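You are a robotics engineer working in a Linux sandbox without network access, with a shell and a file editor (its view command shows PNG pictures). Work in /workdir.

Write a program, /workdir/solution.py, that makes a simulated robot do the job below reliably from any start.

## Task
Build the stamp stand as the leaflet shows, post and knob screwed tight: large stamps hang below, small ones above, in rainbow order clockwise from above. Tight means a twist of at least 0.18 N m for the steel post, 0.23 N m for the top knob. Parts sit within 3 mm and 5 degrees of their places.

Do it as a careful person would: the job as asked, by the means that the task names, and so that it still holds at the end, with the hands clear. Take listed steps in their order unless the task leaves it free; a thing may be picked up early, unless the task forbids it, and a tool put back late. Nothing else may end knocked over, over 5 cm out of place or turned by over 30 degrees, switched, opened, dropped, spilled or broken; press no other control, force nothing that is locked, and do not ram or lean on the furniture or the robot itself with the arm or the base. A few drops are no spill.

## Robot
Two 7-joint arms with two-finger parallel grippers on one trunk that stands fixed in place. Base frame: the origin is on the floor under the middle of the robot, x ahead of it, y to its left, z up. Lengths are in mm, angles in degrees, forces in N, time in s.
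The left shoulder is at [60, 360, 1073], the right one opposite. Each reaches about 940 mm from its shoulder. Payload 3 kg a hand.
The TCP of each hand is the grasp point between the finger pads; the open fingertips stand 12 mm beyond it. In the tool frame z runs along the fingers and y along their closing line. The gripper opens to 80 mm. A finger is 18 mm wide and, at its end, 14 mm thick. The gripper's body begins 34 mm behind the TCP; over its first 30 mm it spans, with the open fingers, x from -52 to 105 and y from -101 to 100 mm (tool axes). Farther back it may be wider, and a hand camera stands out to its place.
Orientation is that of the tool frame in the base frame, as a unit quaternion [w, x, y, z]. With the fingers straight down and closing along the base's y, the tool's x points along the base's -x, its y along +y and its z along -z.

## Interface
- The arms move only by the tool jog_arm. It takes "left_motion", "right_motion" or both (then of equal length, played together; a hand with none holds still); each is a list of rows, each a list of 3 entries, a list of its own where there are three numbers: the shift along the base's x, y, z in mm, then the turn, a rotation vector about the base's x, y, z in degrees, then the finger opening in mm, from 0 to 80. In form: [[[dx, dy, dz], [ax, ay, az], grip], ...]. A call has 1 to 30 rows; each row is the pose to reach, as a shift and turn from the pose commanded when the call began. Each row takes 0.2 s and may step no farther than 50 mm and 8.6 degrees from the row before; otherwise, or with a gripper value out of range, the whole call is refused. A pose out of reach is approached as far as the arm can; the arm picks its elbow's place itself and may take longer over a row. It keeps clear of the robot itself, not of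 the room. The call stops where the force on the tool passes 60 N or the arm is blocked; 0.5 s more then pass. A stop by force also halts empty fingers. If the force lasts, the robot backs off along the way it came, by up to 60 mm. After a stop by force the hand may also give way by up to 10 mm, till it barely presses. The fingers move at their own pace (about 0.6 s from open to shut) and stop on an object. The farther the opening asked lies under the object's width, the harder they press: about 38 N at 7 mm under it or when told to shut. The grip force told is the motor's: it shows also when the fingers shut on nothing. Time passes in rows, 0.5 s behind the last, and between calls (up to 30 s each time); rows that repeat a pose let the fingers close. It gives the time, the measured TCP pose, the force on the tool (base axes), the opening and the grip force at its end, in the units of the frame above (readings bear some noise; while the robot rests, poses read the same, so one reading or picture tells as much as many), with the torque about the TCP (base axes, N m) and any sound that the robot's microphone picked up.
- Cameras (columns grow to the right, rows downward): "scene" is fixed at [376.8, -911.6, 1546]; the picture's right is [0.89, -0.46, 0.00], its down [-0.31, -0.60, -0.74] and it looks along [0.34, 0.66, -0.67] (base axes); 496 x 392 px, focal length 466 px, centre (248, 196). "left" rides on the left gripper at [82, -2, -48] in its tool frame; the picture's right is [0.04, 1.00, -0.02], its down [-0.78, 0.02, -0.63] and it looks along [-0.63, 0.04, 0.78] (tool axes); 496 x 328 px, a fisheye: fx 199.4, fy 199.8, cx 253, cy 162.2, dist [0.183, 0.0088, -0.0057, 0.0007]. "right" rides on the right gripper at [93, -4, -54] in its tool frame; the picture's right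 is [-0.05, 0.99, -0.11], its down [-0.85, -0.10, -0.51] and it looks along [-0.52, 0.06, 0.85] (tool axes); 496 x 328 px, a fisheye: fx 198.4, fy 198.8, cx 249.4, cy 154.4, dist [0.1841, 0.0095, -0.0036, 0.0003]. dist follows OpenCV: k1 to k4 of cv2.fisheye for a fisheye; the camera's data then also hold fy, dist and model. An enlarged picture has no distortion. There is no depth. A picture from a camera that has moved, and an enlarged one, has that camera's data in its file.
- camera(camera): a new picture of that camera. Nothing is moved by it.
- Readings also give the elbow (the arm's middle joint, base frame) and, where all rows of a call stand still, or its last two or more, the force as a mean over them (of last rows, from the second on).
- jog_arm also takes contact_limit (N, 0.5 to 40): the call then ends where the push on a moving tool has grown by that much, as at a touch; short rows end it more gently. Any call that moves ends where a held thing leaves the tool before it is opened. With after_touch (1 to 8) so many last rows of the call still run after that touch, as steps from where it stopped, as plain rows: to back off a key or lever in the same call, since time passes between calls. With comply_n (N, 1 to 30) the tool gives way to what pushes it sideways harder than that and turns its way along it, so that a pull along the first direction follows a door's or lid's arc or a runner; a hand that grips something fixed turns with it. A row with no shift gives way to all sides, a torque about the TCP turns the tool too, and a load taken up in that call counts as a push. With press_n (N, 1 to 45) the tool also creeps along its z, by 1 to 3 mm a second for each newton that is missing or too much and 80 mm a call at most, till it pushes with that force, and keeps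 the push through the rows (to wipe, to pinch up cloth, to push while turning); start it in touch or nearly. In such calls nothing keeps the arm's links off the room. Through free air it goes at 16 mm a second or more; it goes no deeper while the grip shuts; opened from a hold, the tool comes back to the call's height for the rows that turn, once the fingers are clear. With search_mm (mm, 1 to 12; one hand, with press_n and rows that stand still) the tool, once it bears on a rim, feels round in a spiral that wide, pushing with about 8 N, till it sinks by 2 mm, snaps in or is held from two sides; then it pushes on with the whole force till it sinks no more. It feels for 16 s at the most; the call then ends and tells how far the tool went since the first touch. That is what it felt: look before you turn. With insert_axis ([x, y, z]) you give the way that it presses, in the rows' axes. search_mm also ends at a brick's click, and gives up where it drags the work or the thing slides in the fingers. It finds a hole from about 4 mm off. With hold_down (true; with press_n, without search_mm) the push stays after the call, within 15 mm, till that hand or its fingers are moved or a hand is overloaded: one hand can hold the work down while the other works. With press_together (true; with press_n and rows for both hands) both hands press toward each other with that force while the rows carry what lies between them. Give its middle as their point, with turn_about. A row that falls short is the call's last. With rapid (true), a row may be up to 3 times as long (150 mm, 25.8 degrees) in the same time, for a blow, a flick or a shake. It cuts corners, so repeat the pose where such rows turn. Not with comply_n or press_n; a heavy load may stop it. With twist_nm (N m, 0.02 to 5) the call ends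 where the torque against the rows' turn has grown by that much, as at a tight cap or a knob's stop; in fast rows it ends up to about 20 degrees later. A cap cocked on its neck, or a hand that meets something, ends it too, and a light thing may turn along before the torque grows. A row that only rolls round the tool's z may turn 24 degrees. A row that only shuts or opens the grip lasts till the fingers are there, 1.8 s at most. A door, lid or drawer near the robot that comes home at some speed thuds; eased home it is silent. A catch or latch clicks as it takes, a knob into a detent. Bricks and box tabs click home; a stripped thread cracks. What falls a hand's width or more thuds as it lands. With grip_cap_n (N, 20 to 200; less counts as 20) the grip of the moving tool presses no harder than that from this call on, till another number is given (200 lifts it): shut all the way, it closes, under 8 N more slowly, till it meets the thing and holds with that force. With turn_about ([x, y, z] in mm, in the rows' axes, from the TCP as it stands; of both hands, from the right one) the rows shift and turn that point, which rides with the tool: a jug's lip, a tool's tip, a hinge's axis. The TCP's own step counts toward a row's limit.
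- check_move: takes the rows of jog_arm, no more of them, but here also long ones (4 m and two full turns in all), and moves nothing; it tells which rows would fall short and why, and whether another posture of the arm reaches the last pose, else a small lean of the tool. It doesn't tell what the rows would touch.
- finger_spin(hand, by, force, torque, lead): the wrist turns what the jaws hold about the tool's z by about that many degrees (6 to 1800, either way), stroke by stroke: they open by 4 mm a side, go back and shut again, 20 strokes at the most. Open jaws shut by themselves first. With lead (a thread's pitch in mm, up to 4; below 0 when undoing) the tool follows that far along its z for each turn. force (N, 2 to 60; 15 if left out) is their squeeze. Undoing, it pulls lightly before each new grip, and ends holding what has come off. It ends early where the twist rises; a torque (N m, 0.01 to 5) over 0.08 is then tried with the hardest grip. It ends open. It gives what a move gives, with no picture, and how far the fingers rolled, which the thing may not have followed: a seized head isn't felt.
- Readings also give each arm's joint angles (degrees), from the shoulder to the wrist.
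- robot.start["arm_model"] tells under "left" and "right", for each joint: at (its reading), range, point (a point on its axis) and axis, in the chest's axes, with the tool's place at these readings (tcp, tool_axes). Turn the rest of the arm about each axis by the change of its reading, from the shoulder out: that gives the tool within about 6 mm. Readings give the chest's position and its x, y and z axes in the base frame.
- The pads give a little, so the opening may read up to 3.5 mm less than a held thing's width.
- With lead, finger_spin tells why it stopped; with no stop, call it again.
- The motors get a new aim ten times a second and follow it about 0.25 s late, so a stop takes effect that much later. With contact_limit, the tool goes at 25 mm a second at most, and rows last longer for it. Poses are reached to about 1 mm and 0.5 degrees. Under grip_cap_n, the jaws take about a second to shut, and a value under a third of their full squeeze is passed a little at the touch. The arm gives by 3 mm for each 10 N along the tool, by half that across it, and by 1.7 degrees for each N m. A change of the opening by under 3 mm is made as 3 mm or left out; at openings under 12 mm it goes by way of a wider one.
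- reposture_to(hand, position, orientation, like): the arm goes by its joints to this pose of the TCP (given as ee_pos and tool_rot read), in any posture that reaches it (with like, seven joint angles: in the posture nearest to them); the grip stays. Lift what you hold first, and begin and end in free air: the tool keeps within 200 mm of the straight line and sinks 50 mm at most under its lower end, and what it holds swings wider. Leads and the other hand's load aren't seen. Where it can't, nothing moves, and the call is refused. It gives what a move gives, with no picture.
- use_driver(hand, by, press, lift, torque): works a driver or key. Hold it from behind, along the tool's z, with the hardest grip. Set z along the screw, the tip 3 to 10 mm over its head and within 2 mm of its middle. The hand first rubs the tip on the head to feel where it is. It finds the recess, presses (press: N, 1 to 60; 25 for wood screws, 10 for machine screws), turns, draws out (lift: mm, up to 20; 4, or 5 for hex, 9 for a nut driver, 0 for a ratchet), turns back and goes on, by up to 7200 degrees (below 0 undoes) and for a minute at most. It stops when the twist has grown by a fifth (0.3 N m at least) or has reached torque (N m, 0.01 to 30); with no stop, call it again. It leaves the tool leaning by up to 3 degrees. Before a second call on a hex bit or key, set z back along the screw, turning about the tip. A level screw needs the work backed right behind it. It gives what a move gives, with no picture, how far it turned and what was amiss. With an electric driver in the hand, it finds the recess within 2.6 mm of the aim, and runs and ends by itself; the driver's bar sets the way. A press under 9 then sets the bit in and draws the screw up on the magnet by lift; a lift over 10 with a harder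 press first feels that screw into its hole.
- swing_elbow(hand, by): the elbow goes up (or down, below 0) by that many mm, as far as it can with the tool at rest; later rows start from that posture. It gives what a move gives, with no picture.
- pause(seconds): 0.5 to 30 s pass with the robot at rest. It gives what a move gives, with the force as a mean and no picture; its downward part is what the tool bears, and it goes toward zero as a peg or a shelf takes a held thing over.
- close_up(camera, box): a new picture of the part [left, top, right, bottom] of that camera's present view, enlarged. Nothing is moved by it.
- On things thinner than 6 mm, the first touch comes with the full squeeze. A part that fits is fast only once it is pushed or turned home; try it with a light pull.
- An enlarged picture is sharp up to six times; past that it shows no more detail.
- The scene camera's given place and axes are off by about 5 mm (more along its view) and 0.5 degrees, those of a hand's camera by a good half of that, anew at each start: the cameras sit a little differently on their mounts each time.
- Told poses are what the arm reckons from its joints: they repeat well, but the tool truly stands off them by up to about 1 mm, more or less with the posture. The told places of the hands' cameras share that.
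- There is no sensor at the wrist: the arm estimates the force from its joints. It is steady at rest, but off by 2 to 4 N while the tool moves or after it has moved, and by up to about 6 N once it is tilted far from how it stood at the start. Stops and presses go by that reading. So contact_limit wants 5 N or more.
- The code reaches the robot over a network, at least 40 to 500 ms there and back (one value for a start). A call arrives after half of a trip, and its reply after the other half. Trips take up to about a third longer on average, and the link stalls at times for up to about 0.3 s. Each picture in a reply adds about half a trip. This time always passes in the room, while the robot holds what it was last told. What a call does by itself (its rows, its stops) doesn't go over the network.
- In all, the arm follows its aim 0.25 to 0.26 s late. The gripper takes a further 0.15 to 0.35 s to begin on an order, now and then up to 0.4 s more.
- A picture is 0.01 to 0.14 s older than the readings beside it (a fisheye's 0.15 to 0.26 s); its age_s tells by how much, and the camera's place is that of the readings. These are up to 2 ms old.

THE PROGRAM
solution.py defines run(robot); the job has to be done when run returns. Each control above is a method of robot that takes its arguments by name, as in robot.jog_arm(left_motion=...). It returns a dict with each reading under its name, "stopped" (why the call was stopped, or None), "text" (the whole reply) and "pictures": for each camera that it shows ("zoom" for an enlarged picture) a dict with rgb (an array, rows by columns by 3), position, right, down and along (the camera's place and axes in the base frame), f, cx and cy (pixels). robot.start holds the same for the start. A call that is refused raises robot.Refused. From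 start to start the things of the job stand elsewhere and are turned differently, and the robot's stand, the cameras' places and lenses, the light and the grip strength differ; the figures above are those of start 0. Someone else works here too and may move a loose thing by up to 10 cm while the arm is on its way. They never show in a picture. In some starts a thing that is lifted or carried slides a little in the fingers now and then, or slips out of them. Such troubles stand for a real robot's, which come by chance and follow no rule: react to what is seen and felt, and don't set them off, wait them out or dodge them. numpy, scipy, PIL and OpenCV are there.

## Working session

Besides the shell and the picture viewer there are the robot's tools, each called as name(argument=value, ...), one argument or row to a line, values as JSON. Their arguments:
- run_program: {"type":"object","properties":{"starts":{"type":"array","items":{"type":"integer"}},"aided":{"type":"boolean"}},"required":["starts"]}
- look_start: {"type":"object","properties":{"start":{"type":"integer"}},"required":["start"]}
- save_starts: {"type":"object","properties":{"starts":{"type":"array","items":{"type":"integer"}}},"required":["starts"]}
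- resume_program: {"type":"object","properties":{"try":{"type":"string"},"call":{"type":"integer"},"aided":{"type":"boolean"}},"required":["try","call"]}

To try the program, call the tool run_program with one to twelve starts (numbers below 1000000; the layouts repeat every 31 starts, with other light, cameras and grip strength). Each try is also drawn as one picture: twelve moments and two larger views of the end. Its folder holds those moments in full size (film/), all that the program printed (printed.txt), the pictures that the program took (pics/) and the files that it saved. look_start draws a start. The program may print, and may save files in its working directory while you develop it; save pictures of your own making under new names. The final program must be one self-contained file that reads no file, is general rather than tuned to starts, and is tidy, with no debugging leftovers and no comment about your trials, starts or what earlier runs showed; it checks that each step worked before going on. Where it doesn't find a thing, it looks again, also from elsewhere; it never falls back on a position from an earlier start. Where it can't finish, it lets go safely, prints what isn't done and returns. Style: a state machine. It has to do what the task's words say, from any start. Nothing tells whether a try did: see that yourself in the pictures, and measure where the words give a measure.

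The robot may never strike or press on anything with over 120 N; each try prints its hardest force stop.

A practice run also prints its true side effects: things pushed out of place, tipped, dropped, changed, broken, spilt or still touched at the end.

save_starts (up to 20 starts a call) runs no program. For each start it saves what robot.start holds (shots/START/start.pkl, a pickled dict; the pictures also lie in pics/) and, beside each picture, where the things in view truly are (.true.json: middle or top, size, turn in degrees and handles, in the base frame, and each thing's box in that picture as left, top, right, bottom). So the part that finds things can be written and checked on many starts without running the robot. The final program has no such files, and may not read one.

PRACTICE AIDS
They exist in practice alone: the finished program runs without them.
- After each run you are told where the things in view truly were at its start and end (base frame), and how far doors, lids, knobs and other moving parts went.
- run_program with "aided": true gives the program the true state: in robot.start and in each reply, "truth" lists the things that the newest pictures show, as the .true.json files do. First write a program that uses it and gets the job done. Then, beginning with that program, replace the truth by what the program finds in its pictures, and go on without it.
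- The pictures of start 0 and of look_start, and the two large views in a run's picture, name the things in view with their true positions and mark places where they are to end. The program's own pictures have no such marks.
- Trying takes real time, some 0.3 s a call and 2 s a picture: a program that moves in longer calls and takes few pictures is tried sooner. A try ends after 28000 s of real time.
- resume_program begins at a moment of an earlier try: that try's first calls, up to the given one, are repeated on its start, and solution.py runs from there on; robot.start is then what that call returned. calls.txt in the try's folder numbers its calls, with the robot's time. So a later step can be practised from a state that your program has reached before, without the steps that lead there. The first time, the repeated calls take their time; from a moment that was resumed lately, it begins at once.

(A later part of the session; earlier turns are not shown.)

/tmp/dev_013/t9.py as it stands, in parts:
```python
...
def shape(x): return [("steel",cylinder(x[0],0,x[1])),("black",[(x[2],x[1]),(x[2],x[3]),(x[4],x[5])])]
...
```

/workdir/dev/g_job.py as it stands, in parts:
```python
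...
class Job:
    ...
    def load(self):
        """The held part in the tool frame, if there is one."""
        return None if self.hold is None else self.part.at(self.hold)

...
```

```bash
cd /workdir/dev && sed -n 520,900p g_job.py; cat z_dev.py; cat mk
```

```text
        scene, part = self.scene, self.part
        view = self.look(*self.stand_ball(), beside=[part]) if part.colour else self.look(beside=[part])
        if not scene.find_on_stand(part, view):
            scene.put(part, scene.missing)
            raise Trouble(f"the {part} isn't on the stand")
        scene.put(part, scene.stand)
        return self.choose

    def adjust(self):
        """Takes a part that is on the stand but off its place, and moves it there."""
        scene, part = self.scene, self.part
        grasps = self.planner.grasps(part)
        if not grasps:
            return self.choose
        grasp = min(grasps, key=lambda grasp: grasp.cost - 5 * (grasp.arm is self.arm))
        self.take(grasp)
        self.carry(grasp)
        if "disc" in part.kind:
            self.look()
        shift, angle = scene.off_place(self.held()[0])
        start, goal = self.arm.T, turned(shifted(self.arm.T, -shift * [1, 1, 0]), -angle * Z)
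        self.arm.creep(shifted(start, 3 * Z), shifted(goal, 3 * Z), goal, step=2.0)
        self.release()
        return self.check

    def realign(self):
        """Turns back the small disc that the knob has dragged along. The knob then has to be tightened anew.

        The hub doesn't follow a grip on its corners, so it is gripped from another side each time.
        """
        scene, part = self.scene, self.part
        self.take(self.top_grasp(part, 30.0 * self.corrections[self.realign, part]))
        self.tight.discard(scene.mounted("knob"))
        angle, _ = self.stroke(scene.off_place(part)[1], 1.0, 6.0)
        part.T = turned(part.T, -angle * Z)
        self.release()
        return self.choose

    def screw(self):
        """Gets a hold of the post or the knob, which stands on its stud, with the tool along its axis."""
        part, scene, hold = self.part, self.scene, self.hold
        if hold is None:
            self.take(self.top_grasp(part, STROKE))
            return self.run_down
        if angle_between(hold[:3, 2], -Z) < 3 and norm(hold[:3, 3] - Z * grasp_height(part, 0)) < 3:
            part.T, self.hold = pose(self.arm.T[:3, 3] - Z * hold[2, 3]), None
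            return self.run_down
        self.release()
        part.T = pose([*scene.place_of(part)[:2, 3], part.origin[2]])
        return self.screw

    def run_down(self):
        """Makes one stroke down the thread. Pressing on the part keeps the foot from turning along.

        The knob goes slowly near the end, since a late stop would turn the post and the small disc along.
        """
        if self.roll_left() < 30:
            self.regrip()
        gently = self.part.kind == "knob" and self.turns_left() < 2.5
        speed, twist = (3.0, PROOF_TWIST) if gently else (12.0, SNUG_TWIST)
        angle, snug = self.stroke(self.roll_left(), speed, 6.0, twist_nm=twist)
        self.wound += angle
        return self.tighten if snug or self.turns_left() < -4 else self.run_down

    def tighten(self):
        """Tries with a fresh grip whether the part bears more than the twist asked for, at once and without turning."""
        part = self.part
        self.regrip()
        overdue = self.turns_left() < -4
        angle, firm = self.stroke(30.0, 1.5, 9.0 if overdue else 6.0, twist_nm=PROOF_TWIST)
        self.wound += angle
        if overdue and not firm:
            raise Trouble(f"the {part} doesn't get tight")
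        if not firm or angle > 6:
            return self.tighten if firm else self.run_down
        if self.turns_left() > 2:
            self.wound += self.stroke(self.roll_left() - STROKE, 6.0, 0.0)[0]
            raise Trouble(f"the {part} binds on its thread")
        return self.bed_in if part.kind == "post" else self.let_go

    def bed_in(self):
        """Keeps a firm twist on the post for a while, so that it doesn't give when the knob is tightened on it."""
        self.stroke(72.0, 0.3, 12.0)
        return self.let_go

    def let_go(self):
        """Lets go of the tight post or knob."""
        part, scene = self.part, self.scene
        self.release()
        part.T = scene.place_of(part)
        self.tight.add(part)
        return self.remeasure

    def move_stand(self):
        """Takes the stand's weight by its top, and turns empty slots to the front or shifts it aside."""
        scene = self.scene
        self.part = scene.mounted("knob") or scene.mounted("post") or scene.foot
        self.take(self.top_grasp(self.part, self.stand_turn, self.stand_shift))
        arm, start, hoist = self.arm, self.arm.T, 0.0
        while hoist < MOST_HOIST and arm.T[2, 3] < start[2, 3] + 1:
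            arm.play([shifted(arm.T, 3 * Z)])
            hoist += 3
        if self.stand_turn:
            self.stroke(self.stand_turn, 8.0, 0.0)
        else:
            arm.play(arm.through([shifted(arm.T, self.stand_shift)], step=6.0))
        arm.play(arm.through([shifted(arm.T, -hoist * Z)], step=2.0))
        shift, angle = (arm.T - start)[:3, 3] * [1, 1, 0], bearing((arm.T @ inverse(start))[:3, 0])
        move_together(scene.stand, turned(pose(shift), Z * angle, arm.T[:3, 3]))
        scene.stand_known = False
        self.release()
        return self.remeasure

    def remeasure(self):
        """Finds out how the stand is turned after the hand has twisted it, from a side where a hung stamp shows."""
        scene = self.scene
        for roll in (np.clip(-self.arm.side * self.arm.roll(self.arm.T), -60, 100), *INSPECTION_ROLLS):
            scene.stand_known = False
            view = self.look_at_stand(roll)
            if not (scene.stand_known and scene.hung) or scene.colours_seen(view, scene.lead.T) > 0.5:
                break
        return self.choose

    def inspect(self):
        """Looks at the stand from three sides once a tier is full, to see that every stamp still hangs in its slot."""
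        scene = self.scene
        top, expected, found = scene.stand[-1].kind, set(), set()
        for roll in INSPECTION_ROLLS:
            try:
                view = self.look_at_stand(roll)
            except NoWay:
                continue
            if not scene.stand_known:
                return self.choose
            shown = {stamp for stamp in scene.hung if Outline(stamp, view, scene.known).share > 0.35} - found
            expected |= shown
            found |= {stamp for stamp in shown if scene.find_on_stand(stamp, view)}
        for self.part in expected - found:
            scene.put(self.part, scene.missing)
            raise Trouble(f"the {self.part} has left its slot")
        self.inspected.add(top)
        return self.choose

    # ------------------------------------------------------------ states: trouble and the end

    def recover(self):
        """Gets the hand back into free air after a trouble and finds out what it still holds.

        After a bump the stand is sought anew, and the arms go slowly until they have delivered a part.
        """
        arm = self.arm
        if not self.calibrated or self.scene.area is None:
            self.false_starts += 1
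            return self.survey
        if isinstance(self.trouble, Bump):
            self.scene.stand_known, self.wary = False, True
        if self.hold is not None and (arm.lost_hold or arm.gap < 3):
            self.part.T, self.hold = arm.T @ self.hold, None
            self.scene.put(self.part, self.scene.missing)
            self.way_out = [shifted(arm.T, LIFT * Z)] * bool(self.way_out)
        if self.hold is None and arm.opening == 0:
            arm.grip(max(arm.gap, self.part.grip_width) + SPARE_OPENING)
        self.back_out()
        self.look()
        return self.choose

    def finish(self):
        """Lets go of what is held, takes the hands away and says what isn't done."""
        steps = [self.back_out, self.set_down] * (self.hold is not None) + [self.empty_hand]
        steps += [functools.partial(self.park, arm) for arm in self.arms if self.planner]
        for step in steps:
            with contextlib.suppress(*self.setbacks):
                step()
        undone = self.undone()
        print(f"Not done: {'; '.join(undone)}." if undone else "The stamp stand is built.")
        return None

    def empty_hand(self):
        """Lowers what is still held till it rests on something, and lets go."""
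        for part in self.held():
            self.arm.creep(shifted(self.arm.T, Z * (self.scene.desk - part.lowest)), limit=6.0)
        if self.arm.opening == 0:
            self.release()
            if self.part not in self.scene.known:
                self.scene.put(self.part, self.scene.loose)

    def undone(self):
        scene = self.scene
        if scene is None or scene.area is None:
            return ["the whole stand"]
        absent = scene.loose + scene.missing + self.held()
        return ([f"the {part} isn't on the stand" for part in absent]
                + [f"the {part} isn't tight" for part in scene.stand if part.kind in SCREWED and part not in self.tight]
                + [f"the {part} is off its place" for part in scene.stand[1:] if not scene.sits_well(part, 3.0, 5.0)])


def run(robot):
    Job(robot).run()


# ================================================================ DEV LOGGING (not in the final file)
import pickle, time, traceback, types, base64, io
np.set_printoptions(precision=1, suppress=True, linewidth=200)
LOG = open('log.txt', 'w'); DV = types.SimpleNamespace(fit=0, n=0, t=0.0, truth={}, job=None, pic=0, depth=0)
def log(*a): print('%4d %5.0f' % (DV.n, DV.t), *a, file=LOG, flush=True)
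def plain(job):
    sc = job.scene; ps = sc.stand + sc.loose + sc.missing
    if job.part is not None and job.part not in ps: ps = ps + [job.part]
    ix = lambda L: [ps.index(p) for p in L]
    return dict(parts=[dict(p.__dict__) for p in ps], groups={k: ix(getattr(sc, k)) for k in ('stand', 'loose', 'missing')},
                scene={k: v for k, v in sc.__dict__.items() if k not in ('stand', 'loose', 'missing', 'mirages')}, tight=ix(job.tight),
                arms=[dict(mount=a.mount, white=a.white, opening=a.opening, lens=a.lens) for a in job.arms], arm=job.arms.index(job.arm),
                readings={k: v for k, v in job.arm.readings.items() if k not in ('pictures', 'truth')}, hold=job.hold, relay=job.relay, more=dict(wound=job.wound, inspected=job.inspected, spin=job.spin),
                part=None if job.part is None else ps.index(job.part), n=DV.n)
def restore(robot, d):
    robot.start = dict(d['readings'], pictures={h: a['lens'] for h, a in zip(HANDS, d['arms'])})
    job = Job(robot); ps = []
    for e in d['parts']:
        ps.append(Part(e['kind'], e['T'], e['scale'], e['colour'])); ps[-1].__dict__.update(e, hues=ps[-1].hues)
    sc = job.scene = Scene(d['scene']['desk'], ps[0], [], d['scene']['leaflet']); sc.__dict__.update(d['scene'])
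    for k, v in d['groups'].items(): setattr(sc, k, [ps[i] for i in v])
    for a, e in zip(job.arms, d['arms']): a.__dict__.update(e); job.measures[a] = (sc.desk, ps[0].scale)
    job.planner = Planner(sc, job.arms); job.tight = {ps[i] for i in d['tight']}; job.arm = job.arms[d['arm']]
    job.hold, job.relay, job.part = d['hold'], d['relay'], None if d['part'] is None else ps[d['part']]; DV.n = d['n']; job.__dict__.update(d.get('more', {}))
    return job
class Spy:
    def __init__(s, robot): s.r = robot; s.start = robot.start; s.Refused = robot.Refused
    def __getattr__(s, name):
        def f(**kw):
            DV.n += 1; r = getattr(s.r, name)(**kw); DV.t = r.get('time', DV.t)
            for t in r.get('truth') or []: DV.truth[t['name']] = t
            h = 'left' if 'left_motion' in kw else kw.get('hand', 'right')
            if name == 'check_move' and 'every row' not in r['text']: log('   CHECK', r['text'][:400].replace('\n', ' '), DV.job.arm.readings[h + '_joint angles'])
            if name in ('jog_arm', 'reposture_to'):
                o = {k: v for k, v in kw.items() if 'motion' not in k}
                extra = [l for l in r['text'].split('\n') if not l.startswith(('time', 'left', 'right', 'chest', 'stopped'))]
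                log('    .' if not (r['stopped'] or extra) else '    !', h[0], len(kw.get(h + '_motion', [])), *o.items(), r[h + '_ee_pos'], 'F', r[h + '_ft_force'], 'Mz', r[h + '_moment'][2], 'gap', r[h + '_finger_gap'], r[h + '_grasp_force'], 'q', np.round(r[h + '_joint angles']).astype(int), (r['stopped'] or '')[:90], ' '.join(extra)[:250])
            if name == 'close_up': DV.last = r['pictures']['zoom']
            return r
        return f
def tname(p): return {'foot': 'stamp stand foot', 'post': 'steel post', 'knob': 'top knob'}.get(p.kind, str(p).replace(' disc', ' slotted disc'))
def terr(p):
    t = DV.truth.get(tname(p))
    return '' if not t else f"err {p.centre - t['centre']} tilt {t['tilt']} yaw {t['yaw']}" + (f" dyaw {wrap(p.yaw - t['yaw'] - 30, 60):.1f}" if 'disc' in p.kind else '')
def patch(owner, name, after=None, before=None):
    old = getattr(owner, name) if owner else globals()[name]
    def new(*a, **k):
        if before: before(*a, **k)
        t = time.process_time(); r = old(*a, **k); DV.cpu = time.process_time() - t
        if after: after(r, *a, **k)
        return r
    new.__name__ = name
    setattr(owner, name, new) if owner else globals().__setitem__(name, new)
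def state(name):
    old = getattr(Job, name)
    def new(job):
        if name in ('choose', 'deliver', 'screw', 'recover') and job.scene: pickle.dump(plain(job), open(f'st_{DV.n:04d}.pkl', 'wb'))
        log(name.upper(), job.part, job.arm.hand)
        if DV.n > STOP_CALL or DV.t > STOP_TIME or (name == 'choose' and job.hold is None and len(job.scene.stand) >= STOP_STAND and job.scene.stand[-1].kind not in SCREWED): return None
        try: return old(job)
        except Exception as e: log('  TROUBLE', repr(e), '' if isinstance(e, Trouble) else 'CRASH' + traceback.format_exc()); raise
    new.__name__ = name; setattr(Job, name, new)
for _n in 'survey calibrate take_stock search sort_out choose fetch deliver set_down mount hang check adjust realign screw run_down tighten bed_in let_go move_stand remeasure inspect recover finish'.split(): state(_n)
def _look(view, arm, *a, **k):
    job = DV.job; DV.pic = DV.n
    p = dict(DV.last); p['rgb'] = cv2.imencode('.png', np.ascontiguousarray(p['rgb']))[1]
    d = plain(job) if job.scene else None
    if d:
        for e in d['arms']: e['lens'] = {**e['lens'], 'rgb': None}
    pickle.dump(dict(picture=p, tool=view.tool, mount=view.mount, gap=view.gap, white=arm.white, state=d, truth=dict(DV.truth)), open(f'v_{DV.n:04d}.pkl', 'wb'))
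patch(Arm, 'look', _look)
patch(Scene, 'fit_stand', lambda r, sc, lead, T, view, *a: log('  stand', lead, r, '%.2f' % DV.fit, 'el %.2f' % unit(view.T[:3, 3] - lead.origin)[2], 'moved', lead.origin - T[:3, 3], '%.1f' % wrap(lead.yaw - bearing(T[:3, 0])), terr(lead)))
patch(Scene, 'follow_lower_tier', lambda r, sc, v: log('  lower', '%.1f' % sc.off_place(sc.lead)[1], terr(sc.mounted('large disc'))))
patch(None, 'fit', lambda r, *a, **k: setattr(DV, 'fit', r))
patch(None, 'fit_mount', lambda r, p, vs, *a: log('  calib', p, '%.2f scale %.4f' % (r, p.scale), p.origin, terr(p)))
patch(None, 'measure_hold', lambda r, p, hold, view, *a: log('  hold', p, '%.2f' % DV.fit, 'tcp shift', apply(r @ inverse(hold), 0 * Z), 'rot', turn_vector(r[:3, :3] @ hold[:3, :3].T), terr(p.at(view.tool @ r))))
def _on(r, sc, p, *a):
    sh, ang = sc.off_place(p); pl = sc.place_of(p); s = ''
    c = DV.truth.get(tname(sc.mounted(CARRIER[p.kind][0]))); t = DV.truth.get(tname(p))
    if c and t and p.colour:
        d = np.subtract(t['centre'], c['centre']); rr = norm(d[:2]); s = 'TRUE r %+.1f t %+.1f' % (rr - (sc.mounted(CARRIER[p.kind][0]).radius - SEAT_DEPTH * p.scale), rr * np.radians(wrap(bearing(d) - c['yaw'] - 30, 60)))
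    log('  placed', p, r, '%.2f' % DV.fit, 'off', sh @ pl[:3, :3], '%.1f' % ang, s, terr(p))
patch(Scene, 'find_on_stand', _on)
patch(Scene, 'put', None, lambda sc, p, g=None: (g is sc.missing or p in sc.missing and sc.area is not None) and log('  LOST' if g is sc.missing else '  FOUND', p, '%.2f' % DV.fit, p.only_seen_from is not None, p.origin, p.axis, terr(p)))
patch(Planner, 'next_move', lambda r, pl, g: log('  plan turn', r[0], r[1] and (str(r[1].part), r[1].arm.hand, r[1].tilt, round(r[1].arm.roll(r[1].T)), round(r[1].cost, 1)), 'cpu %.1f' % DV.cpu))
def _stroke(r, job, *a, **k):
    s = ''
    if DV.truth and TRUTH_LOOKS:
        job.arm.robot.camera(camera=job.arm.hand); s = [(n.split()[0][:2], DV.truth[n]['centre'], DV.truth[n]['yaw']) for n in ('stamp stand foot', 'large slotted disc', 'steel post', 'small slotted disc') if n in DV.truth]
    log('  stroke', np.round(a), k, '-> %.0f' % r[0], r[1], s)
patch(Job, 'stroke', _stroke)
patch(Job, 'confirm', lambda r, job, p: log('  confirmed', p, p in job.scene.loose, terr(p)))
patch(Job, 'line_up', lambda r, job, *a: log('  way', r and [T[:3, 3] for T in r]))
STOP_CALL, STOP_STAND, TRUTH_LOOKS, RESUME, FIRST = 2500, 99, False, None, 'choose'
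STOP_TIME = 1300
def run(robot):
    spy = Spy(robot)
    for t in robot.start.get('truth') or []: DV.truth[t['name']] = t
    try:
        if RESUME:
            job = DV.job = restore(spy, pickle.loads(base64.b64decode(RESUME))); job.survey = getattr(job, FIRST)
        else: job = DV.job = Job(spy)
        job.run()
    except Exception: log('CRASH', traceback.format_exc()); print('CRASH')
    log('END cpu %.0f' % time.process_time())
#!/bin/bash
# mk [final] | mk [VAR=value ...] [resume=statefile]
cd /workdir/dev
cat a_shapes.py b_vision.py c_find.py d_arm.py e_scene.py f_plan.py g_job.py > ../solution.py
[ "$1" = final ] && exit
cat z_dev.py >> ../solution.py
for a in "$@"; do case $a in resume=*) echo "RESUME='$(base64 -w0 ../runs/${a#resume=})'";; *.py) cat $a;; *) echo "$a";; esac >> ../solution.py; done
python3 -m py_compile ../solution.py; rm -rf ../__pycache__
```

```bash
cd /workdir/dev && cat fk.py fks; grep -n "WORK_AREA\|work_grid" *.py | grep -v "^fk" | head -30; ls /workdir/shots | tr '\n' ' '; ls /workdir/runs | tail -30 | tr '\n' ' '
```

```text
"""offline planner test: fk.py first last [pdrop] [v]"""
exec(open('/workdir/dev/rp.py').read())
import time,traceback
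BASE=[r for r in runs('01[123]_start*') if glob.glob(f'/workdir/runs/{r}/st_*')]
BASE=list({r.split('_')[1]:r for r in BASE}.values())
class Fake:
    class Refused(Exception): pass
    def set(s,h,T):
        q=np.roll(Rotation.from_matrix(T[:3,:3]).as_quat(),1); return {h+'_ee_pos':T[:3,3].copy(),h+'_tool_rot':q,'stopped':None}
    def check_move(s,**k): return {'text':'every row is in reach'}
    def reposture_to(s,hand,position,orientation,like):
        s.ev.append('repost'); return {hand+'_ee_pos':position,hand+'_tool_rot':orientation,'stopped':None,hand+'_joint angles':[0]*7}
    def jog_arm(s,**k):
        job=s.job; h='left' if 'left_motion' in k else 'right'; arm=job.arms[HANDS.index(h)]; rows=k[h+'_motion']
        prev=[np.zeros(3)]*2
        for r in rows:
            assert norm(np.subtract(r[0],prev[0]))<=50,'row mm'
            d=turn_vector(turn(r[1])@turn(prev[1]).T); assert norm(d)<=8.6 or norm(d)<=24 and abs(unit(d)@arm.T[:3,2])>0.99,('row deg',d); prev=r
        row=rows[-1]; stop=None
        if job.hold is not None and s.state in('hang','set_down','mount') and s.drop and 'contact_limit' not in k and row[2]==0:
            row=rows[s.rng.integers(min(len(rows),10))]; stop='the held thing left the tool'; s.drop=False; s.ev.append('DROP '+short(job.part))
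        T=pose(arm.T[:3,3]+row[0],turn(row[1])@arm.T[:3,:3])
        if job.hold is not None and 'contact_limit' in k:
            p=job.part.at(T@job.hold)
            gap=p.lowest-job.scene.desk if s.state=='set_down' else p.origin[2]-job.scene.place_of(job.part)[2,3]-6*(p.kind in SCREWED)
            if gap<0: T=shifted(T,-gap*Z); stop='force'
        return {**s.set(h,T),h+'_finger_gap':row[2] or s.width,'stopped':stop}
def short(p): return str(p).replace('large ','L').replace('small ','S').replace(' stamp','')
def free(sc,p,gap):
    pts=sc.obstacles([q for q in sc.known if str(q)==str(p)]); loc=apply(inverse(sc.leaflet),p.centre)
    return min(norm(p.centre-[60,y,1073]) for y in(360,-360))<945 and p.distance(sc.fixed).min()>1.6*gap and p.distance(pts).min()>gap and not(loc[0]>-p.radius-gap and abs(loc[1])<195) and cv2.pointPolygonTest(sc.area,tuple(p.centre[:2]),True)>-25 and all(q.distance(p.centre)>5 for q in sc.known if str(q)!=str(p))
def look(job,*a,**k):
    sc,rng=job.scene,job.arm.robot.rng; sc.stand_known=True
    for p in list(sc.missing):
        for i in range(999):
            Ts=resting_poses(p,True); q=p.at(shifted(Ts[rng.integers(len(Ts))],[*(p.origin[:2]+rng.normal(0,55,2)),sc.desk]))
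            if free(sc,q,1): break
        p.T=q.T; p.only_seen_from=None; sc.put(p,sc.loose)
Job.look=look
def fos(sc,p,v): p.T=sc.place_of(p); return True
Scene.colours_seen=lambda *a:1.0
Scene.find_on_stand=fos; Scene.follow_lower_tier=lambda *a:None
class Outline:
    def __init__(s,*a): s.share=0
def close_on(job,part,width): job.arm.robot.width=width; job.arm.grip(0); job.arm.robot.drop=job.arm.robot.rng.random()<PD*(part.kind not in PLATES)
Job.close_on=close_on
_st=Job.stroke
Job.stroke=lambda job,a,*r,**k:(1.0,True) if k and job.turns_left()<0 else _st(job,a,*r,**k)
def state(n):
    old=getattr(Job,n)
    def new(job):
        r=job.arm.robot; r.state=n
        if V: print(n,job.part,job.arm.hand,job.arm.T[:3,3])
        if n in('set_down','move_stand'): r.ev.append(('turn' if job.stand_turn else 'SHIFT') if n[0]=='m' else 'relay '+short(job.part))
        try: return old(job)
        except Trouble as e:
            r.ev.append('!'+str(e).replace('the ',''))
            if V: print('   ',e)
            if r.ev.count(r.ev[-1])==1: pickle.dump(plain(job),open(f"/tmp/fk_{r.seed}_{len({x for x in r.ev if x[0]=='!'})}.pkl",'wb'))
            if V==2: raise SystemExit(job)
            raise
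    setattr(Job,n,new)
for n in 'choose fetch deliver set_down mount hang check move_stand remeasure inspect finish screw'.split(): state(n)
def make(seed):
    rng=np.random.default_rng(seed); run=BASE[seed%len(BASE)]; r=Fake(); r.rng=rng; r.seed=seed; r.ev=[]; r.drop=False; r.width=0
    for f in sorted(glob.glob(f'/workdir/runs/{run}/st_*')):
        d=pickle.load(open(f,'rb'))
        if d['scene']['area'] is not None: break
    job=r.job=restore(r,d); job.survey=job.choose; sc=job.scene; r.run=run
    st=[p for p in sc.loose if p.colour]
    for p,T in zip(st,[st[i].T for i in rng.permutation(12)]): p.T=T
    for p in sc.loose:
        if p.kind=='post': continue
        for i in range(30):
            q=p.at(turned(shifted(p.T,heading(rng.uniform(0,360))*rng.uniform(0,70)),Z*rng.uniform(0,360)))
            if free(sc,q,14): p.T=q.T; break
    return job
def ld(name):
    r=Fake(); r.rng=np.random.default_rng(0); r.ev=[]; r.drop=False; r.width=0; r.seed='x'; r.job=restore(r,pickle.load(open(f'/tmp/fk_{name}.pkl','rb'))); r.job.survey=r.job.choose; return r.job
def top(job,k=0.62):
    sc=job.scene; im=np.full((int(760*k),int(1000*k),3),255,np.uint8); P=lambda p:(int((350-p[1])*k),int((1060-p[0])*k))
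    C=dict(red=(255,0,0),orange=(255,140,0),yellow=(210,210,0),green=(0,170,0),blue=(0,0,255),purple=(160,0,200))
    for p in sc.fixed: cv2.circle(im,P(p),1,(190,190,190),-1)
    cv2.polylines(im,[np.array([P(p[0]) for p in sc.area])],True,(200,220,255))
    for q in sc.known+job.held():
        for p in apply(q.T,surface_points(q.kind)*q.scale): cv2.circle(im,P(p),1,C.get(q.colour,(0,0,0)),-1)
    for a in job.arms: cv2.circle(im,P(a.shoulder),int(790*k),(255,200,200)); cv2.drawMarker(im,P(a.T[:3,3]),(255,0,255))
    return im
PD=0; V=0
if __name__=='__main__':
    PD=float(sys.argv[3]); V=len(sys.argv)>4
    for seed in range(int(sys.argv[1]),int(sys.argv[2])):
        job=make(seed); t=time.time()
        try:
            with contextlib.redirect_stdout(sys.stdout if V else None): job.run()
        except Exception: traceback.print_exc()
        print(seed,job.arm.robot.run[9:],'FAIL' if job.undone() else 'ok','%.0fs'%(time.time()-t),', '.join(k+(f' x{n}' if n>1 else '') for k,n in collections.Counter(job.arm.robot.ev).items()),flush=True)
#!/bin/bash
# fks first count pdrop
export OMP_NUM_THREADS=1 OPENBLAS_NUM_THREADS=1; cd /workdir/dev; m=$(($1+$2/2))
python3 fk.py $1 $m $3 > /tmp/a.txt 2>&1 & python3 fk.py $m $(($1+$2)) $3 > /tmp/b.txt 2>&1; wait
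cat /tmp/a.txt /tmp/b.txt | sed -E "s/, ![a-z]* arm didn't arrive \(held thing left tool\)( x[0-9]*)?//g" | grep -E 'FAIL|!|repost x|[^n] x[3-9]|x[0-9][0-9]|Error|File' | cut -c1-230; echo "ok: $(cat /tmp/a.txt /tmp/b.txt | grep -c ' ok ') of $2"
c_find.py:5:WORK_AREA = ((240.0, 1060.0), (-900.0, 700.0))
c_find.py:12:def work_grid(step, z):
c_find.py:13:    x, y = np.meshgrid(*(np.arange(low, high, step) for low, high in WORK_AREA), indexing="ij")
c_find.py:20:        grid, differing, shared = work_grid(6.0, z), 0.0, 1.0
c_find.py:174:            grid = work_grid(3.0 + radius / 20, level).reshape(-1, 3)
e_scene.py:167:        spots = work_grid(12.0, self.desk).reshape(-1, 3)
0 1 10 11 12 13 14 15 2 3 4 5 6 7 8 9 038_start198 038_start199 038_start200 038_start201 038_start217 039_start170 039_start197 039_start218 039_start219 039_start220 039_start221 039_start222 039_start223 039_start224 039_start225 039_start226 039_start227 040_start16 040_start17 040_start18 040_start19 040_start20 040_start21 040_start22 040_start23 040_start24 040_start25 040_start26 040_start27 041_start27 
```

save_starts(
  starts=[16,17,18,19,20,21,22,23,24,25,26,27],
)

```text
shots/16: start.pkl, pics/000_scene.true.json, pics/000_right.true.json, pics/000_left.true.json
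shots/17: start.pkl, pics/000_scene.true.json, pics/000_right.true.json, pics/000_left.true.json
shots/18: start.pkl, pics/000_scene.true.json, pics/000_right.true.json, pics/000_left.true.json
shots/19: start.pkl, pics/000_scene.true.json, pics/000_right.true.json, pics/000_left.true.json
shots/20: start.pkl, pics/000_scene.true.json, pics/000_right.true.json, pics/000_left.true.json
shots/21: start.pkl, pics/000_scene.true.json, pics/000_right.true.json, pics/000_left.true.json
shots/22: start.pkl, pics/000_scene.true.json, pics/000_right.true.json, pics/000_left.true.json
shots/23: start.pkl, pics/000_scene.true.json, pics/000_right.true.json, pics/000_left.true.json
shots/24: start.pkl, pics/000_scene.true.json, pics/000_right.true.json, pics/000_left.true.json
shots/25: start.pkl, pics/000_scene.true.json, pics/000_right.true.json, pics/000_left.true.json
shots/26: start.pkl, pics/000_scene.true.json, pics/000_right.true.json, pics/000_left.true.json
shots/27: start.pkl, pics/000_scene.true.json, pics/000_right.true.json, pics/000_left.true.json
```

```bash
cd /workdir/dev && cat c_find.py; cat rp.py
```

```text
# ---------------------------------------------------------------- finding things

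WORK_AREA = ((240.0, 1060.0), (-900.0, 700.0))
LEAFLET_COLUMNS, LEAFLET_ROWS = (-132.0, 0.0, 132.0), (36.0, 64.0, 118.0, 208.0)
LEAFLET_UPRIGHTS, LEAFLET_RULES = (-196.3, -65.4, 65.4, 196.3), (10.0, 95.7, 181.4, 267.0)
OTHER_SIZE = {"large stamp": "small stamp", "small stamp": "large stamp"}
POOR_FIT, GOOD_FIT, SURE_FIT, FINE_FIT, CLEAR_FIT = 0.38, 0.5, 0.6, 0.72, 0.85


def work_grid(step, z):
    x, y = np.meshgrid(*(np.arange(low, high, step) for low, high in WORK_AREA), indexing="ij")
    return np.stack([x, y, np.full_like(x, z)], -1)


def find_desk_height(views):
    """The level at which neighbouring views agree best on what is dark."""
    def discord(z):
        grid, differing, shared = work_grid(6.0, z), 0.0, 1.0
        seen = [(view.shows(pixels), sample(view.stuff["black"], pixels))
                for view in views for pixels in [view.project(grid)]]
        for (shown_a, a), (shown_b, b) in zip(seen, seen[1:]):
            differing += abs(a - b)[shown_a & shown_b].sum()
            shared += (shown_a & shown_b).sum()
        return differing / shared

    eye = min(view.T[2, 3] for view in views)
    rough = min(np.arange(eye - 560, eye - 240, 10.0), key=discord)
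    return min(rough + np.arange(-8.0, 9.0, 2.0), key=discord)


def find_leaflet(views, foot):
    """The pose of the leaflet's lower edge (x away from the reader), by its grid of pictures."""
    grids = np.meshgrid(np.arange(60.0, 300, 6), np.arange(-240.0, 241, 10), np.arange(-27.0, 28, 3))
    back, side, yaw = (grid.ravel() for grid in grids)
    away, left = heading(yaw), heading(yaw + 90)
    edge = foot.origin + back[:, None] * away + side[:, None] * left
    slope = away * np.sin(np.radians(LEAFLET_LEAN)) + Z * np.cos(np.radians(LEAFLET_LEAN))
    total, count = np.zeros(len(yaw)), np.full(len(yaw), 6.0)
    for view in views:
        light = cv2.GaussianBlur(view.rgb.min(2), (0, 0), 2.5)
        for column, row in itertools.product(LEAFLET_COLUMNS, LEAFLET_ROWS):
            pixels = view.project(edge + slope * row + left * (column + np.array([0, -52, 52]))[:, None, None])
            ink, *paper = sample(light, pixels)
            shown = view.shows(pixels).all(0)
            total += shown * np.clip(np.minimum(*paper) - ink, -20, 70)
            count += shown
    rating = total / count
    if rating.max() < 20:
        return None
    weights = np.maximum(rating - 0.93 * rating.max(), 0)
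    return pose(np.average(edge, 0, weights), turn(Z * np.average(yaw, 0, weights)))


def refine_leaflet(leaflet, views):
    """The leaflet's pose, scaled to its size, by the thin lines between its pictures."""
    marks = [(0, y, z) for y in LEAFLET_UPRIGHTS for z in np.linspace(LEAFLET_RULES[0], LEAFLET_RULES[-1], 30)]
    marks += [(0, y, z) for z in LEAFLET_RULES for y in np.linspace(LEAFLET_UPRIGHTS[0], LEAFLET_UPRIGHTS[-1], 30)]
    marks = np.array(marks) @ turn(Y * LEAFLET_LEAN).T
    lines = [np.minimum(cv2.morphologyEx(view.rgb.mean(2), cv2.MORPH_BLACKHAT, np.ones((5, 5))), 10) for view in views]
    lines = [cv2.GaussianBlur(image, (0, 0), 1.3) - cv2.GaussianBlur(image, (0, 0), 5.0) for image in lines]

    def changed(change):
        return leaflet @ pose([*change[:2], 0], turn(Z * change[2]) * change[3])

    def blankness(change):
        points = apply(changed(change), marks)
        return -sum(sample(image, pixels)[view.shows(pixels)].sum()
                    for view, image in zip(views, lines) for pixels in [view.project(points)])

    bounds = [(-30, 30), (-25, 25), (-6, 6), (0.9, 1.1)]
    return changed(optimize.differential_evolution(blankness, bounds, popsize=25, seed=0, polish=False).x)


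def find_block(post, views):
    """The pose of the wooden block that the post comes on, scaled to its size."""
    def wood_seen(T):
        points = apply(T, BLOCK_TOP)
        return sum(view.tint(view.project(points), WARM)[view.sees(points)].sum() for view in views)

    return max((pose(post.origin, turn(Z * yaw) * post.scale) for yaw in range(0, 360, 3)), key=wood_seen)


def resting_poses(part, fallen):
    """The ways in which the part can rest on a level z = 0, with its key piece over the origin."""
    if not fallen:
        tilts = [np.eye(3)]
    elif part.kind in PLATES:
        tilts = []
    else:
        (_, foot_radius, _, foot_top), *_ = cylinders = part.cylinders()
        _, key_radius, key_low, key_top = cylinders[KEY_PIECE[part.kind]]
        spans = [key_top - foot_top] if part.colour else [np.inf] + [key_low] * (part.kind == "knob")
        slants = np.degrees(np.arctan2(foot_radius - key_radius, spans))
        yaws = range(0, 360, 6 if part.kind == "post" else 12)
        tilts = [turn(Z * yaw) @ turn(Y * (90 + slant)) for slant in slants for yaw in yaws]
        tilts += [turn(Y * 180)] * (part.kind == "knob")
    _, _, low, high = part.cylinders()[KEY_PIECE[part.kind]]
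    poses = []
    for R in tilts:
        key = R[:, 2] * (low + high) / 2
        poses.append(pose([-key[0], -key[1], -part.at(pose(rotation=R)).lowest], R))
    return poses


def likeness_at(part, shifts, views):
    """For each shift of the part, how well the views show its materials there and not around it."""
    total, count = np.zeros(len(shifts)), np.full(len(shifts), 0.3)
    spokes = heading(np.arange(0.0, 360.0, 17.2 if part.kind in PLATES else 36.0))[:, None]
    rings = ((0.85 if part.kind in PLATES else 0.62, 0), (1.08, 5))
    pieces = [piece for piece in part.cylinders() if piece[1] > 0.3 * part.radius and piece[0] != "light"]
    for view in views:
        rating, shown = 0.0, view.sees(part.centre + shifts, 8)
        for material, radius, low, high in pieces:
            middle = part.origin + part.axis * (low + high) / 2 + shifts[shown]
            ray = unit(middle - view.eye)
            side = unit(np.cross(ray, part.axis))
            cosine = abs(ray @ part.axis)[:, None]
            length = (high - low) / 2 * np.sqrt(1 - np.minimum(cosine, 1) ** 2) + radius * cosine
            inside, outside = (
                view.likeness(view.project(middle + spokes[..., :1] * side * (radius * share + more)
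                                           + spokes[..., 1:2] * np.cross(ray, side) * (length * share + more)),
                              material, part.hues).mean(0) for share, more in rings)
            rating = rating + (inside - outside) / len(pieces)
        total[shown] += rating
        count += shown
    return total / count


def halo_at(post, shifts, views):
    """For each shift of the lying post, how well the views show the band of shade along its flanks."""
    marks = [(height, radius, side) for _, radius, low, high in post.cylinders()
             for height in np.arange(low + 3, high, 11.0) for side in (-1, 1)]
    height, radius, side = np.transpose(marks)[..., None, None]
    total, count = np.zeros(len(shifts)), np.full(len(shifts), 0.3)
    for view in views:
        shown = view.sees(post.centre + shifts, 8)
        spine = post.origin + shifts[shown] + post.axis * height
        outward = side * unit(np.cross(post.centre + shifts[shown] - view.eye, post.axis))
        flank, beyond = spine + outward * radius, spine + outward * (radius + 16)
        total[shown] += (view.sees(flank) * sample(view.stuff["steel"], view.project(flank))
                         - sample(view.stuff["steel"], view.project(beyond)) / 2).mean(0)
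        count += shown
    return total / count


def on_its_edges(post, views):
    """The nearby pose of the lying post, with either end ahead, that has the most edges under its outline."""
    shifts = np.concatenate([np.outer(np.arange(-20, 21, 1.5), post.axis) + np.cross(post.axis, Z) * aside
                             for aside in range(-5, 6)])
    options = []
    for angle in (end + off for end in (0, 180) for off in np.arange(-7.5, 8, 2.5)):
        trial, edges = post.at(turned(post.T, Z * angle, post.centre)), np.zeros(len(shifts))
        for outline in (Outline(trial, view) for view in views):
            strength = outline.strength(outline.view.project(outline.points() + shifts[:, None]))
            edges += np.minimum(strength, 16).sum(-1) * outline.share / max(1, len(outline.local))
        options.append((edges.max(), shifted(trial.T, shifts[edges.argmax()])))
    return post.at(max(options, key=lambda option: option[0])[1])


def rivals(part, others):
    """The other parts that could be mistaken for this one."""
    return [other for other in others if other is not part and (other.colour or not part.colour)]


def candidates(part, views, level, fallen=False, others=(), most=7, variants=1):
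    """Likely poses of a part that rests on the given level: so many variants at each of the likeliest spots."""
    material, radius, low, high = part.cylinders()[KEY_PIECE[part.kind]]
    rated, shifts = [], {}
    for T in resting_poses(part, fallen):
        height = round(T[2, 3] + T[2, 2] * (low + high) / 2)
        if height not in shifts:
            grid = work_grid(3.0 + radius / 20, level).reshape(-1, 3)
            keys = grid + Z * height
            votes = sum(view.sees(keys) * (view.likeness(view.project(keys), material, part.hues) - 0.25)
                        for view in views)
            grid = grid[votes > 0]
            for other in rivals(part, others):
                grid = grid[other.distance(grid + Z * height) > 0.5 * min(radius, 12.0)]
            shifts[height] = grid
        if len(shifts[height]):
            rating = (halo_at if fallen and material == "steel" else likeness_at)(part.at(T), shifts[height], views)
            rated += [(rating[k], shifts[height][k], T) for k in np.argsort(-rating)[:600] if rating[k] > 0.12]
    spots = []
    for _, shift, T in sorted(rated, key=lambda entry: -entry[0]):
        spot = next((spot for spot in spots if norm(shift - spot[0][0]) < 1.2 * radius), None)
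        if spot is None:
            spots += [[(shift, T)]] * (len(spots) < most)
        elif len(spot) < variants and all(norm(shift - s) > 0.45 * radius or T[:3, 2] @ U[:3, 2] < 0.94
                                          for s, U in spot):
            spot.append((shift, T))
    return [part.at(shifted(T, shift)) for spot in spots for shift, T in spot]


def turn_to_slots(disc, views):
    """Turns a disc to where its slots show in the views."""
    angles = np.arange(-30.0, 30.0, 1.5)
    spokes = heading(angles[:, None, None] + np.arange(0, 360, 60)[:, None])
    points = apply(disc.T, spokes * (disc.radius - np.array([[5], [11], [17]])) + Z * PLATE / 2)
    light = sum((view.shows(pixels) * (1 - sample(view.stuff["black"], pixels))).sum((1, 2))
                for view in views for pixels in [view.project(points)])
    disc.T = turned(disc.T, disc.axis * angles[ndimage.gaussian_filter1d(light, 2, mode="wrap").argmax()])


def desk_freedoms(part):
    """How a resting part may be fitted. A plate is so wide that the hand's small error in height shows on it."""
    may_turn = "disc" in part.kind or not part.upright
    return ON_DESK + (pivot(Z),) * may_turn + (0.15 * slide(Z),) * (part.kind in PLATES)


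def fit_resting(part, views, others, reach):
    """Fits a part that rests on a level. A disc that fits badly may have been turned."""
    if fit([part], views, desk_freedoms(part), others, reach) < CLEAR_FIT and "disc" in part.kind:
        second = part.at(part.T)
        turn_to_slots(second, views)
        if fit([second], views, desk_freedoms(part), others) > part.score + 0.03:
            part.T, part.score = second.T, second.score
    return part.score


def fit_loose(part, views, others, reach):
    """Fits a part that rests on the desk. A disc that doesn't fit lying flat may lean on something."""
    fit_resting(part, views, others, reach)
    if "disc" in part.kind and part.score < CLEAR_FIT and all(view.pins_down(part.centre) for view in views):
        leaning = part.at(part.T)
        for span in (14.0, 8.0, 4.0):
            turn_to_slots(leaning, views)
            fit([leaning], views, [way(axis) for way in (slide, pivot) for axis in (X, Y, Z)], others, span)
        if leaning.score > max(part.score + 0.1, 0.75) and angle_between(leaning.axis, part.axis) > 2.5:
            part.T, part.score = leaning.T, leaning.score
    return part.score


def can_tell(part, view, others):
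    """Whether the view shows enough of the part to know it by. The post has only its shape to go by."""
    share = Outline(part, view, others).share
    if part.kind == "post":
        return share > 0.65 and abs(unit(view.eye - part.centre) @ part.axis) < 0.92
    return share > 0.3


def single_scores(part, views, others):
    """How well the part fits each view by itself."""
    reach = min(4.0, guess_reach(part))
    return np.array([fit([part.at(part.T)], [view], desk_freedoms(part), others, reach)
                     if can_tell(part, view, others) else 0.0 for view in views])


def guess_reach(part):
    """How far off a guess of the part may be."""
    return 14.0 if part.kind in PLATES else 2.0 if part.kind == "post" and not part.upright else 6.0


def witnesses(part, views, others):
    """Fits a part that has been guessed at, and returns the views that bear it out."""
    if fit_loose(part, views, others, guess_reach(part)) < POOR_FIT:
        return []
    spine = np.array([part.origin + part.axis * (low + high) / 2 for _, _, low, high in part.cylinders()])
    if any(other.distance(spine).min() < 2 for other in rivals(part, others)):
        return []
    scores = single_scores(part, views, others)
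    if part.kind in OTHER_SIZE and scores.max() >= SURE_FIT:
        twin = part.at(part.T)
        twin.kind = OTHER_SIZE[part.kind]
        if single_scores(twin, views, others)[scores > 0].sum() > scores.sum() + 0.02:
            return []
    return [view for view, score in zip(views, scores) if score >= SURE_FIT]


def stands_on_wood(part, views):
    ring = part.origin + RING * (part.radius + 9)
    wood = np.concatenate([sample(view.stuff["wood"], view.project(ring))[view.sees(ring)] for view in views])
    return wood.sum() > 0.4 * len(wood)


def sightings(part, views, desk, others, thorough):
    """The places where the part seems to be, each with a rating. Only a thorough search finds fallen parts."""
    on_block = [(desk + BLOCK_HEIGHT * part.scale, False)] * (part.kind == "post")
    for level, fallen in on_block + [(desk, False)] + [(desk, True)] * thorough:
        variants = {"knob": (1, 30), "post": (5, 1)}.get(part.kind, (1, 2))[fallen]
        for guess in candidates(part, views, level, fallen, others, variants=variants):
            if fallen and part.kind == "post":
                guess = on_its_edges(guess, views)
            seen_in = witnesses(guess, views, others)
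            two_sided = any(guess.shows_two_sides(a.eye, b.eye) for a, b in itertools.combinations(seen_in, 2))
            if seen_in and (thorough or two_sided or guess.score > 0.8):
                guess.only_seen_from = None if two_sided else seen_in[0].eye
                on_its_level = part.kind != "post" or (level > desk) == stands_on_wood(guess, views)
                rating = guess.score - 0.3 * (len(seen_in) < min(2, len(views))) - 0.15 * (not on_its_level)
                yield rating - 0.1 * fallen, guess
                if rating > CLEAR_FIT:
                    return


def rough_fit(part, view):
    """The part fitted to one view with its size left free, which needs no calibrated camera."""
    trial = part.at(part.T)
    for reach in (18.0, 10.0, 4.0):
        if "disc" in part.kind:
            turn_to_slots(trial, [view])
        fit([trial], [view], (*desk_freedoms(trial), GROW), reach=reach)
    return trial


def first_sight(kind, scale, views, desk, others):
    """Finds the foot or a disc before the cameras are calibrated."""
    found = []
    for guess in candidates(Part(kind, pose(), scale), views, desk, others=others, most=5):
        trials = [rough_fit(guess, view) for view in views if Outline(guess, view).share > 0.6]
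        trials = [trial for trial in trials if abs(trial.scale / scale - 1) < 0.13]
        trials.sort(key=lambda trial: -trial.score)
        if trials and trials[0].score > GOOD_FIT:
            found.append((np.mean([trial.score for trial in trials[:2]]), trials[0]))
    return max(found, key=lambda entry: entry[0])[1] if found else None


def hue_of(stamp, views, others):
    pixels = [(view, view.project(stamp.point(61.0) + RING * 5))
              for view in views if Outline(stamp, view, others).share > 0.2]
    hues = [hue for view, at in pixels for hue in sample(view.hue, at, nearest=True)[view.tint(at, stamp.hues) > 0.3]]
    return np.median(hues) if hues else stamp.hue


def tell_colours_apart(stamps):
    """Gives the stamps of each size their colours in the order of their hues."""
    for kind in OTHER_SIZE:
        tier = sorted((stamp for stamp in stamps if stamp.kind == kind), key=lambda stamp: RAINBOW.index(stamp.colour))
        seen = sorted(((stamp.hue, stamp.T) for stamp in tier), key=lambda entry: entry[0])
        for stamp, (hue, T) in zip(tier, seen):
            stamp.hue, stamp.T = hue, T


def measure_hold(part, hold, view, others):
    """The pose of a held part in the tool frame, which may have slid or swung since it was gripped."""
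    closing = view.tool[:3, 1]
    across = unit(np.cross(closing, Z))
    spin = [pivot((view.tool @ hold)[:3, 2])] * ("disc" in part.kind)
    best, to_beat = hold, GOOD_FIT
    guesses = [(0, 0, 0.04, 2.5, 0.06)]
    guesses += [(drop, swung, 0.08, 4.0, 0.03) for drop in (0, 6, 12, 18, 24) for swung in (0, 15, -15)]
    for drop, swung, play, reach, lead in guesses:
        trial = part.at(shifted(turned(view.tool @ hold, closing * swung, view.tool[:3, 3]), -drop * Z))
        if spin:
            turn_to_slots(trial, [view])
        freedoms = [slide(Z), slide(closing), play * slide(across), pivot(closing), *spin]
        if fit([trial], [view], freedoms, others, reach) > to_beat:
            best, to_beat = inverse(view.tool) @ trial.T, trial.score + lead
        if trial.score > CLEAR_FIT:
            break
    return best
"""replay of logged views"""
exec(open('/workdir/dev/vt.py').read().replace('__file__','"/workdir/dev/vt.py"'))
import types
_z=open('/workdir/dev/z_dev.py').read()
DV=types.SimpleNamespace(n=0,truth={})
exec(_z[_z.index('def plain'):_z.index('class Spy')]); exec(_z[_z.index('def tname'):_z.index('def patch')])
def rv(run,n):
    d=pickle.load(open(f'/workdir/runs/{run}/v_{n:04d}.pkl','rb')); p=dict(d['picture']); p['rgb']=cv2.imdecode(p['rgb'],1)
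    v=View(p,d['tool'],d['mount'],d['gap'],d['white']); DV.truth=d['truth']; job=None
    if d['state']:
        job=restore(types.SimpleNamespace(),d['state']); v.leaflet=job.scene.leaflet
    return job,v
def rs(run,n): return restore(types.SimpleNamespace(),pickle.load(open(f'/workdir/runs/{run}/st_{n:04d}.pkl','rb')))
def lines(run,word): return [(int(l.split()[0]),l.rstrip()) for l in open(f'/workdir/runs/{run}/log.txt') if word in l and l.split()[0].isdigit()]
def runs(pat): return sorted(os.path.basename(p) for p in glob.glob('/workdir/runs/'+pat))
def near(run,n): return max(int(f[-8:-4]) for f in glob.glob(f'/workdir/runs/{run}/v_*.pkl') if int(f[-8:-4])<=n)
```

```bash
cd /workdir && cat > lay.py <<'E'
import json,sys,numpy as np,cv2
k=0.25
def panel(n):
    T={}
    for c in ('scene','left','right'):
        d=json.load(open(f'shots/{n}/pics/000_{c}.true.json'))
        d=d if isinstance(d,list) else d.get('things',d)
        for t in d: T[t['name']]=t
    im=np.full((int(1200*k),int(1600*k),3),255,np.uint8); P=lambda p:(int((600-p[1])*k),int((1150-p[0])*k))
    C=dict(red=(0,0,255),orange=(0,140,255),yellow=(0,210,210),green=(0,170,0),blue=(255,0,0),purple=(200,0,160))
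    for y in (360,-360):
        for r in (200,790,900): cv2.circle(im,P((60,y)),int(r*k),(220,220,220))
    for nm,t in T.items():
        c=t.get('centre') or t.get('top'); s=t['size']
        col=next((v for kk,v in C.items() if kk in nm),(0,0,0))
        if 'stamp' in nm or 'disc' in nm or 'post' in nm: cv2.circle(im,P(c),max(2,int(s[0]/2*k)),col,-1 if 'foot' not in nm else 2)
        else:
            b=cv2.boxPoints(((c[0],c[1]),(s[0],s[1]),t.get('yaw',0))); cv2.polylines(im,[np.array([P(p) for p in b])],True,(150,150,150))
    cv2.putText(im,str(n),(5,20),0,0.7,(0,0,0),2); cv2.rectangle(im,(0,0),(im.shape[1]-1,im.shape[0]-1),(0,0,0))
    st=np.array([t['centre'] for nm,t in T.items() if 'stamp' in nm and 'foot' not in nm])
    r=np.minimum(*[np.hypot(st[:,0]-60,st[:,1]-y) for y in(360,-360)])
    print(n,'foot',T['stamp stand foot']['centre'],'nstamps',len(st),'r %.0f..%.0f'%(r.min(),r.max()),'x %.0f'%st[:,0].min(),[(nm,t['yaw']) for nm,t in T.items() if 'leaf' in nm])
    return im
ims=[panel(n) for n in range(28)]
cv2.imwrite('lay_a.png',np.vstack([np.hstack(ims[16+i:20+i]) for i in (0,4,8)]))
E
python3 lay.py
```

```text
0 foot [663.0, -42.0, 806.0] nstamps 12 r 529..854 x 522 []
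1 foot [610.0, -168.0, 798.0] nstamps 12 r 382..743 x 436 []
2 foot [640.0, -47.0, 813.0] nstamps 12 r 494..817 x 481 []
3 foot [625.0, -116.0, 811.0] nstamps 12 r 467..707 x 476 []
4 foot [512.0, -200.0, 806.0] nstamps 12 r 325..613 x 362 []
5 foot [655.0, -62.0, 817.0] nstamps 12 r 553..838 x 599 []
6 foot [710.0, -58.0, 804.0] nstamps 12 r 543..881 x 580 []
7 foot [678.0, -68.0, 811.0] nstamps 12 r 469..880 x 504 []
8 foot [724.0, -109.0, 805.0] nstamps 12 r 535..880 x 584 []
9 foot [636.0, -96.0, 794.0] nstamps 12 r 459..790 x 497 []
10 foot [794.0, 122.0, 799.0] nstamps 12 r 570..895 x 610 []
11 foot [722.0, -105.0, 814.0] nstamps 12 r 566..892 x 599 []
12 foot [559.0, -168.0, 804.0] nstamps 12 r 377..669 x 425 []
13 foot [649.0, -198.0, 793.0] nstamps 12 r 436..744 x 477 []
14 foot [635.0, -51.0, 803.0] nstamps 12 r 457..873 x 466 []
15 foot [709.0, -42.0, 805.0] nstamps 12 r 584..828 x 582 []
16 foot [517.0, -199.0, 794.0] nstamps 12 r 362..695 x 391 []
17 foot [624.0, -125.0, 811.0] nstamps 12 r 441..811 x 480 []
18 foot [777.0, 9.0, 796.0] nstamps 12 r 597..810 x 634 []
19 foot [653.0, -270.0, 800.0] nstamps 12 r 439..701 x 497 []
20 foot [509.0, -317.0, 802.0] nstamps 12 r 418..805 x 455 []
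21 foot [683.0, -99.0, 811.0] nstamps 12 r 508..846 x 488 []
22 foot [383.0, -242.0, 802.0] nstamps 12 r 282..575 x 310 []
23 foot [501.0, -298.0, 798.0] nstamps 12 r 233..640 x 271 []
24 foot [577.0, -398.0, 798.0] nstamps 12 r 376..759 x 373 []
25 foot [663.0, -89.0, 810.0] nstamps 12 r 521..900 x 496 []
26 foot [555.0, -200.0, 806.0] nstamps 12 r 342..672 x 394 []
27 foot [369.0, -248.0, 801.0] nstamps 12 r 207..465 x 234 []
```

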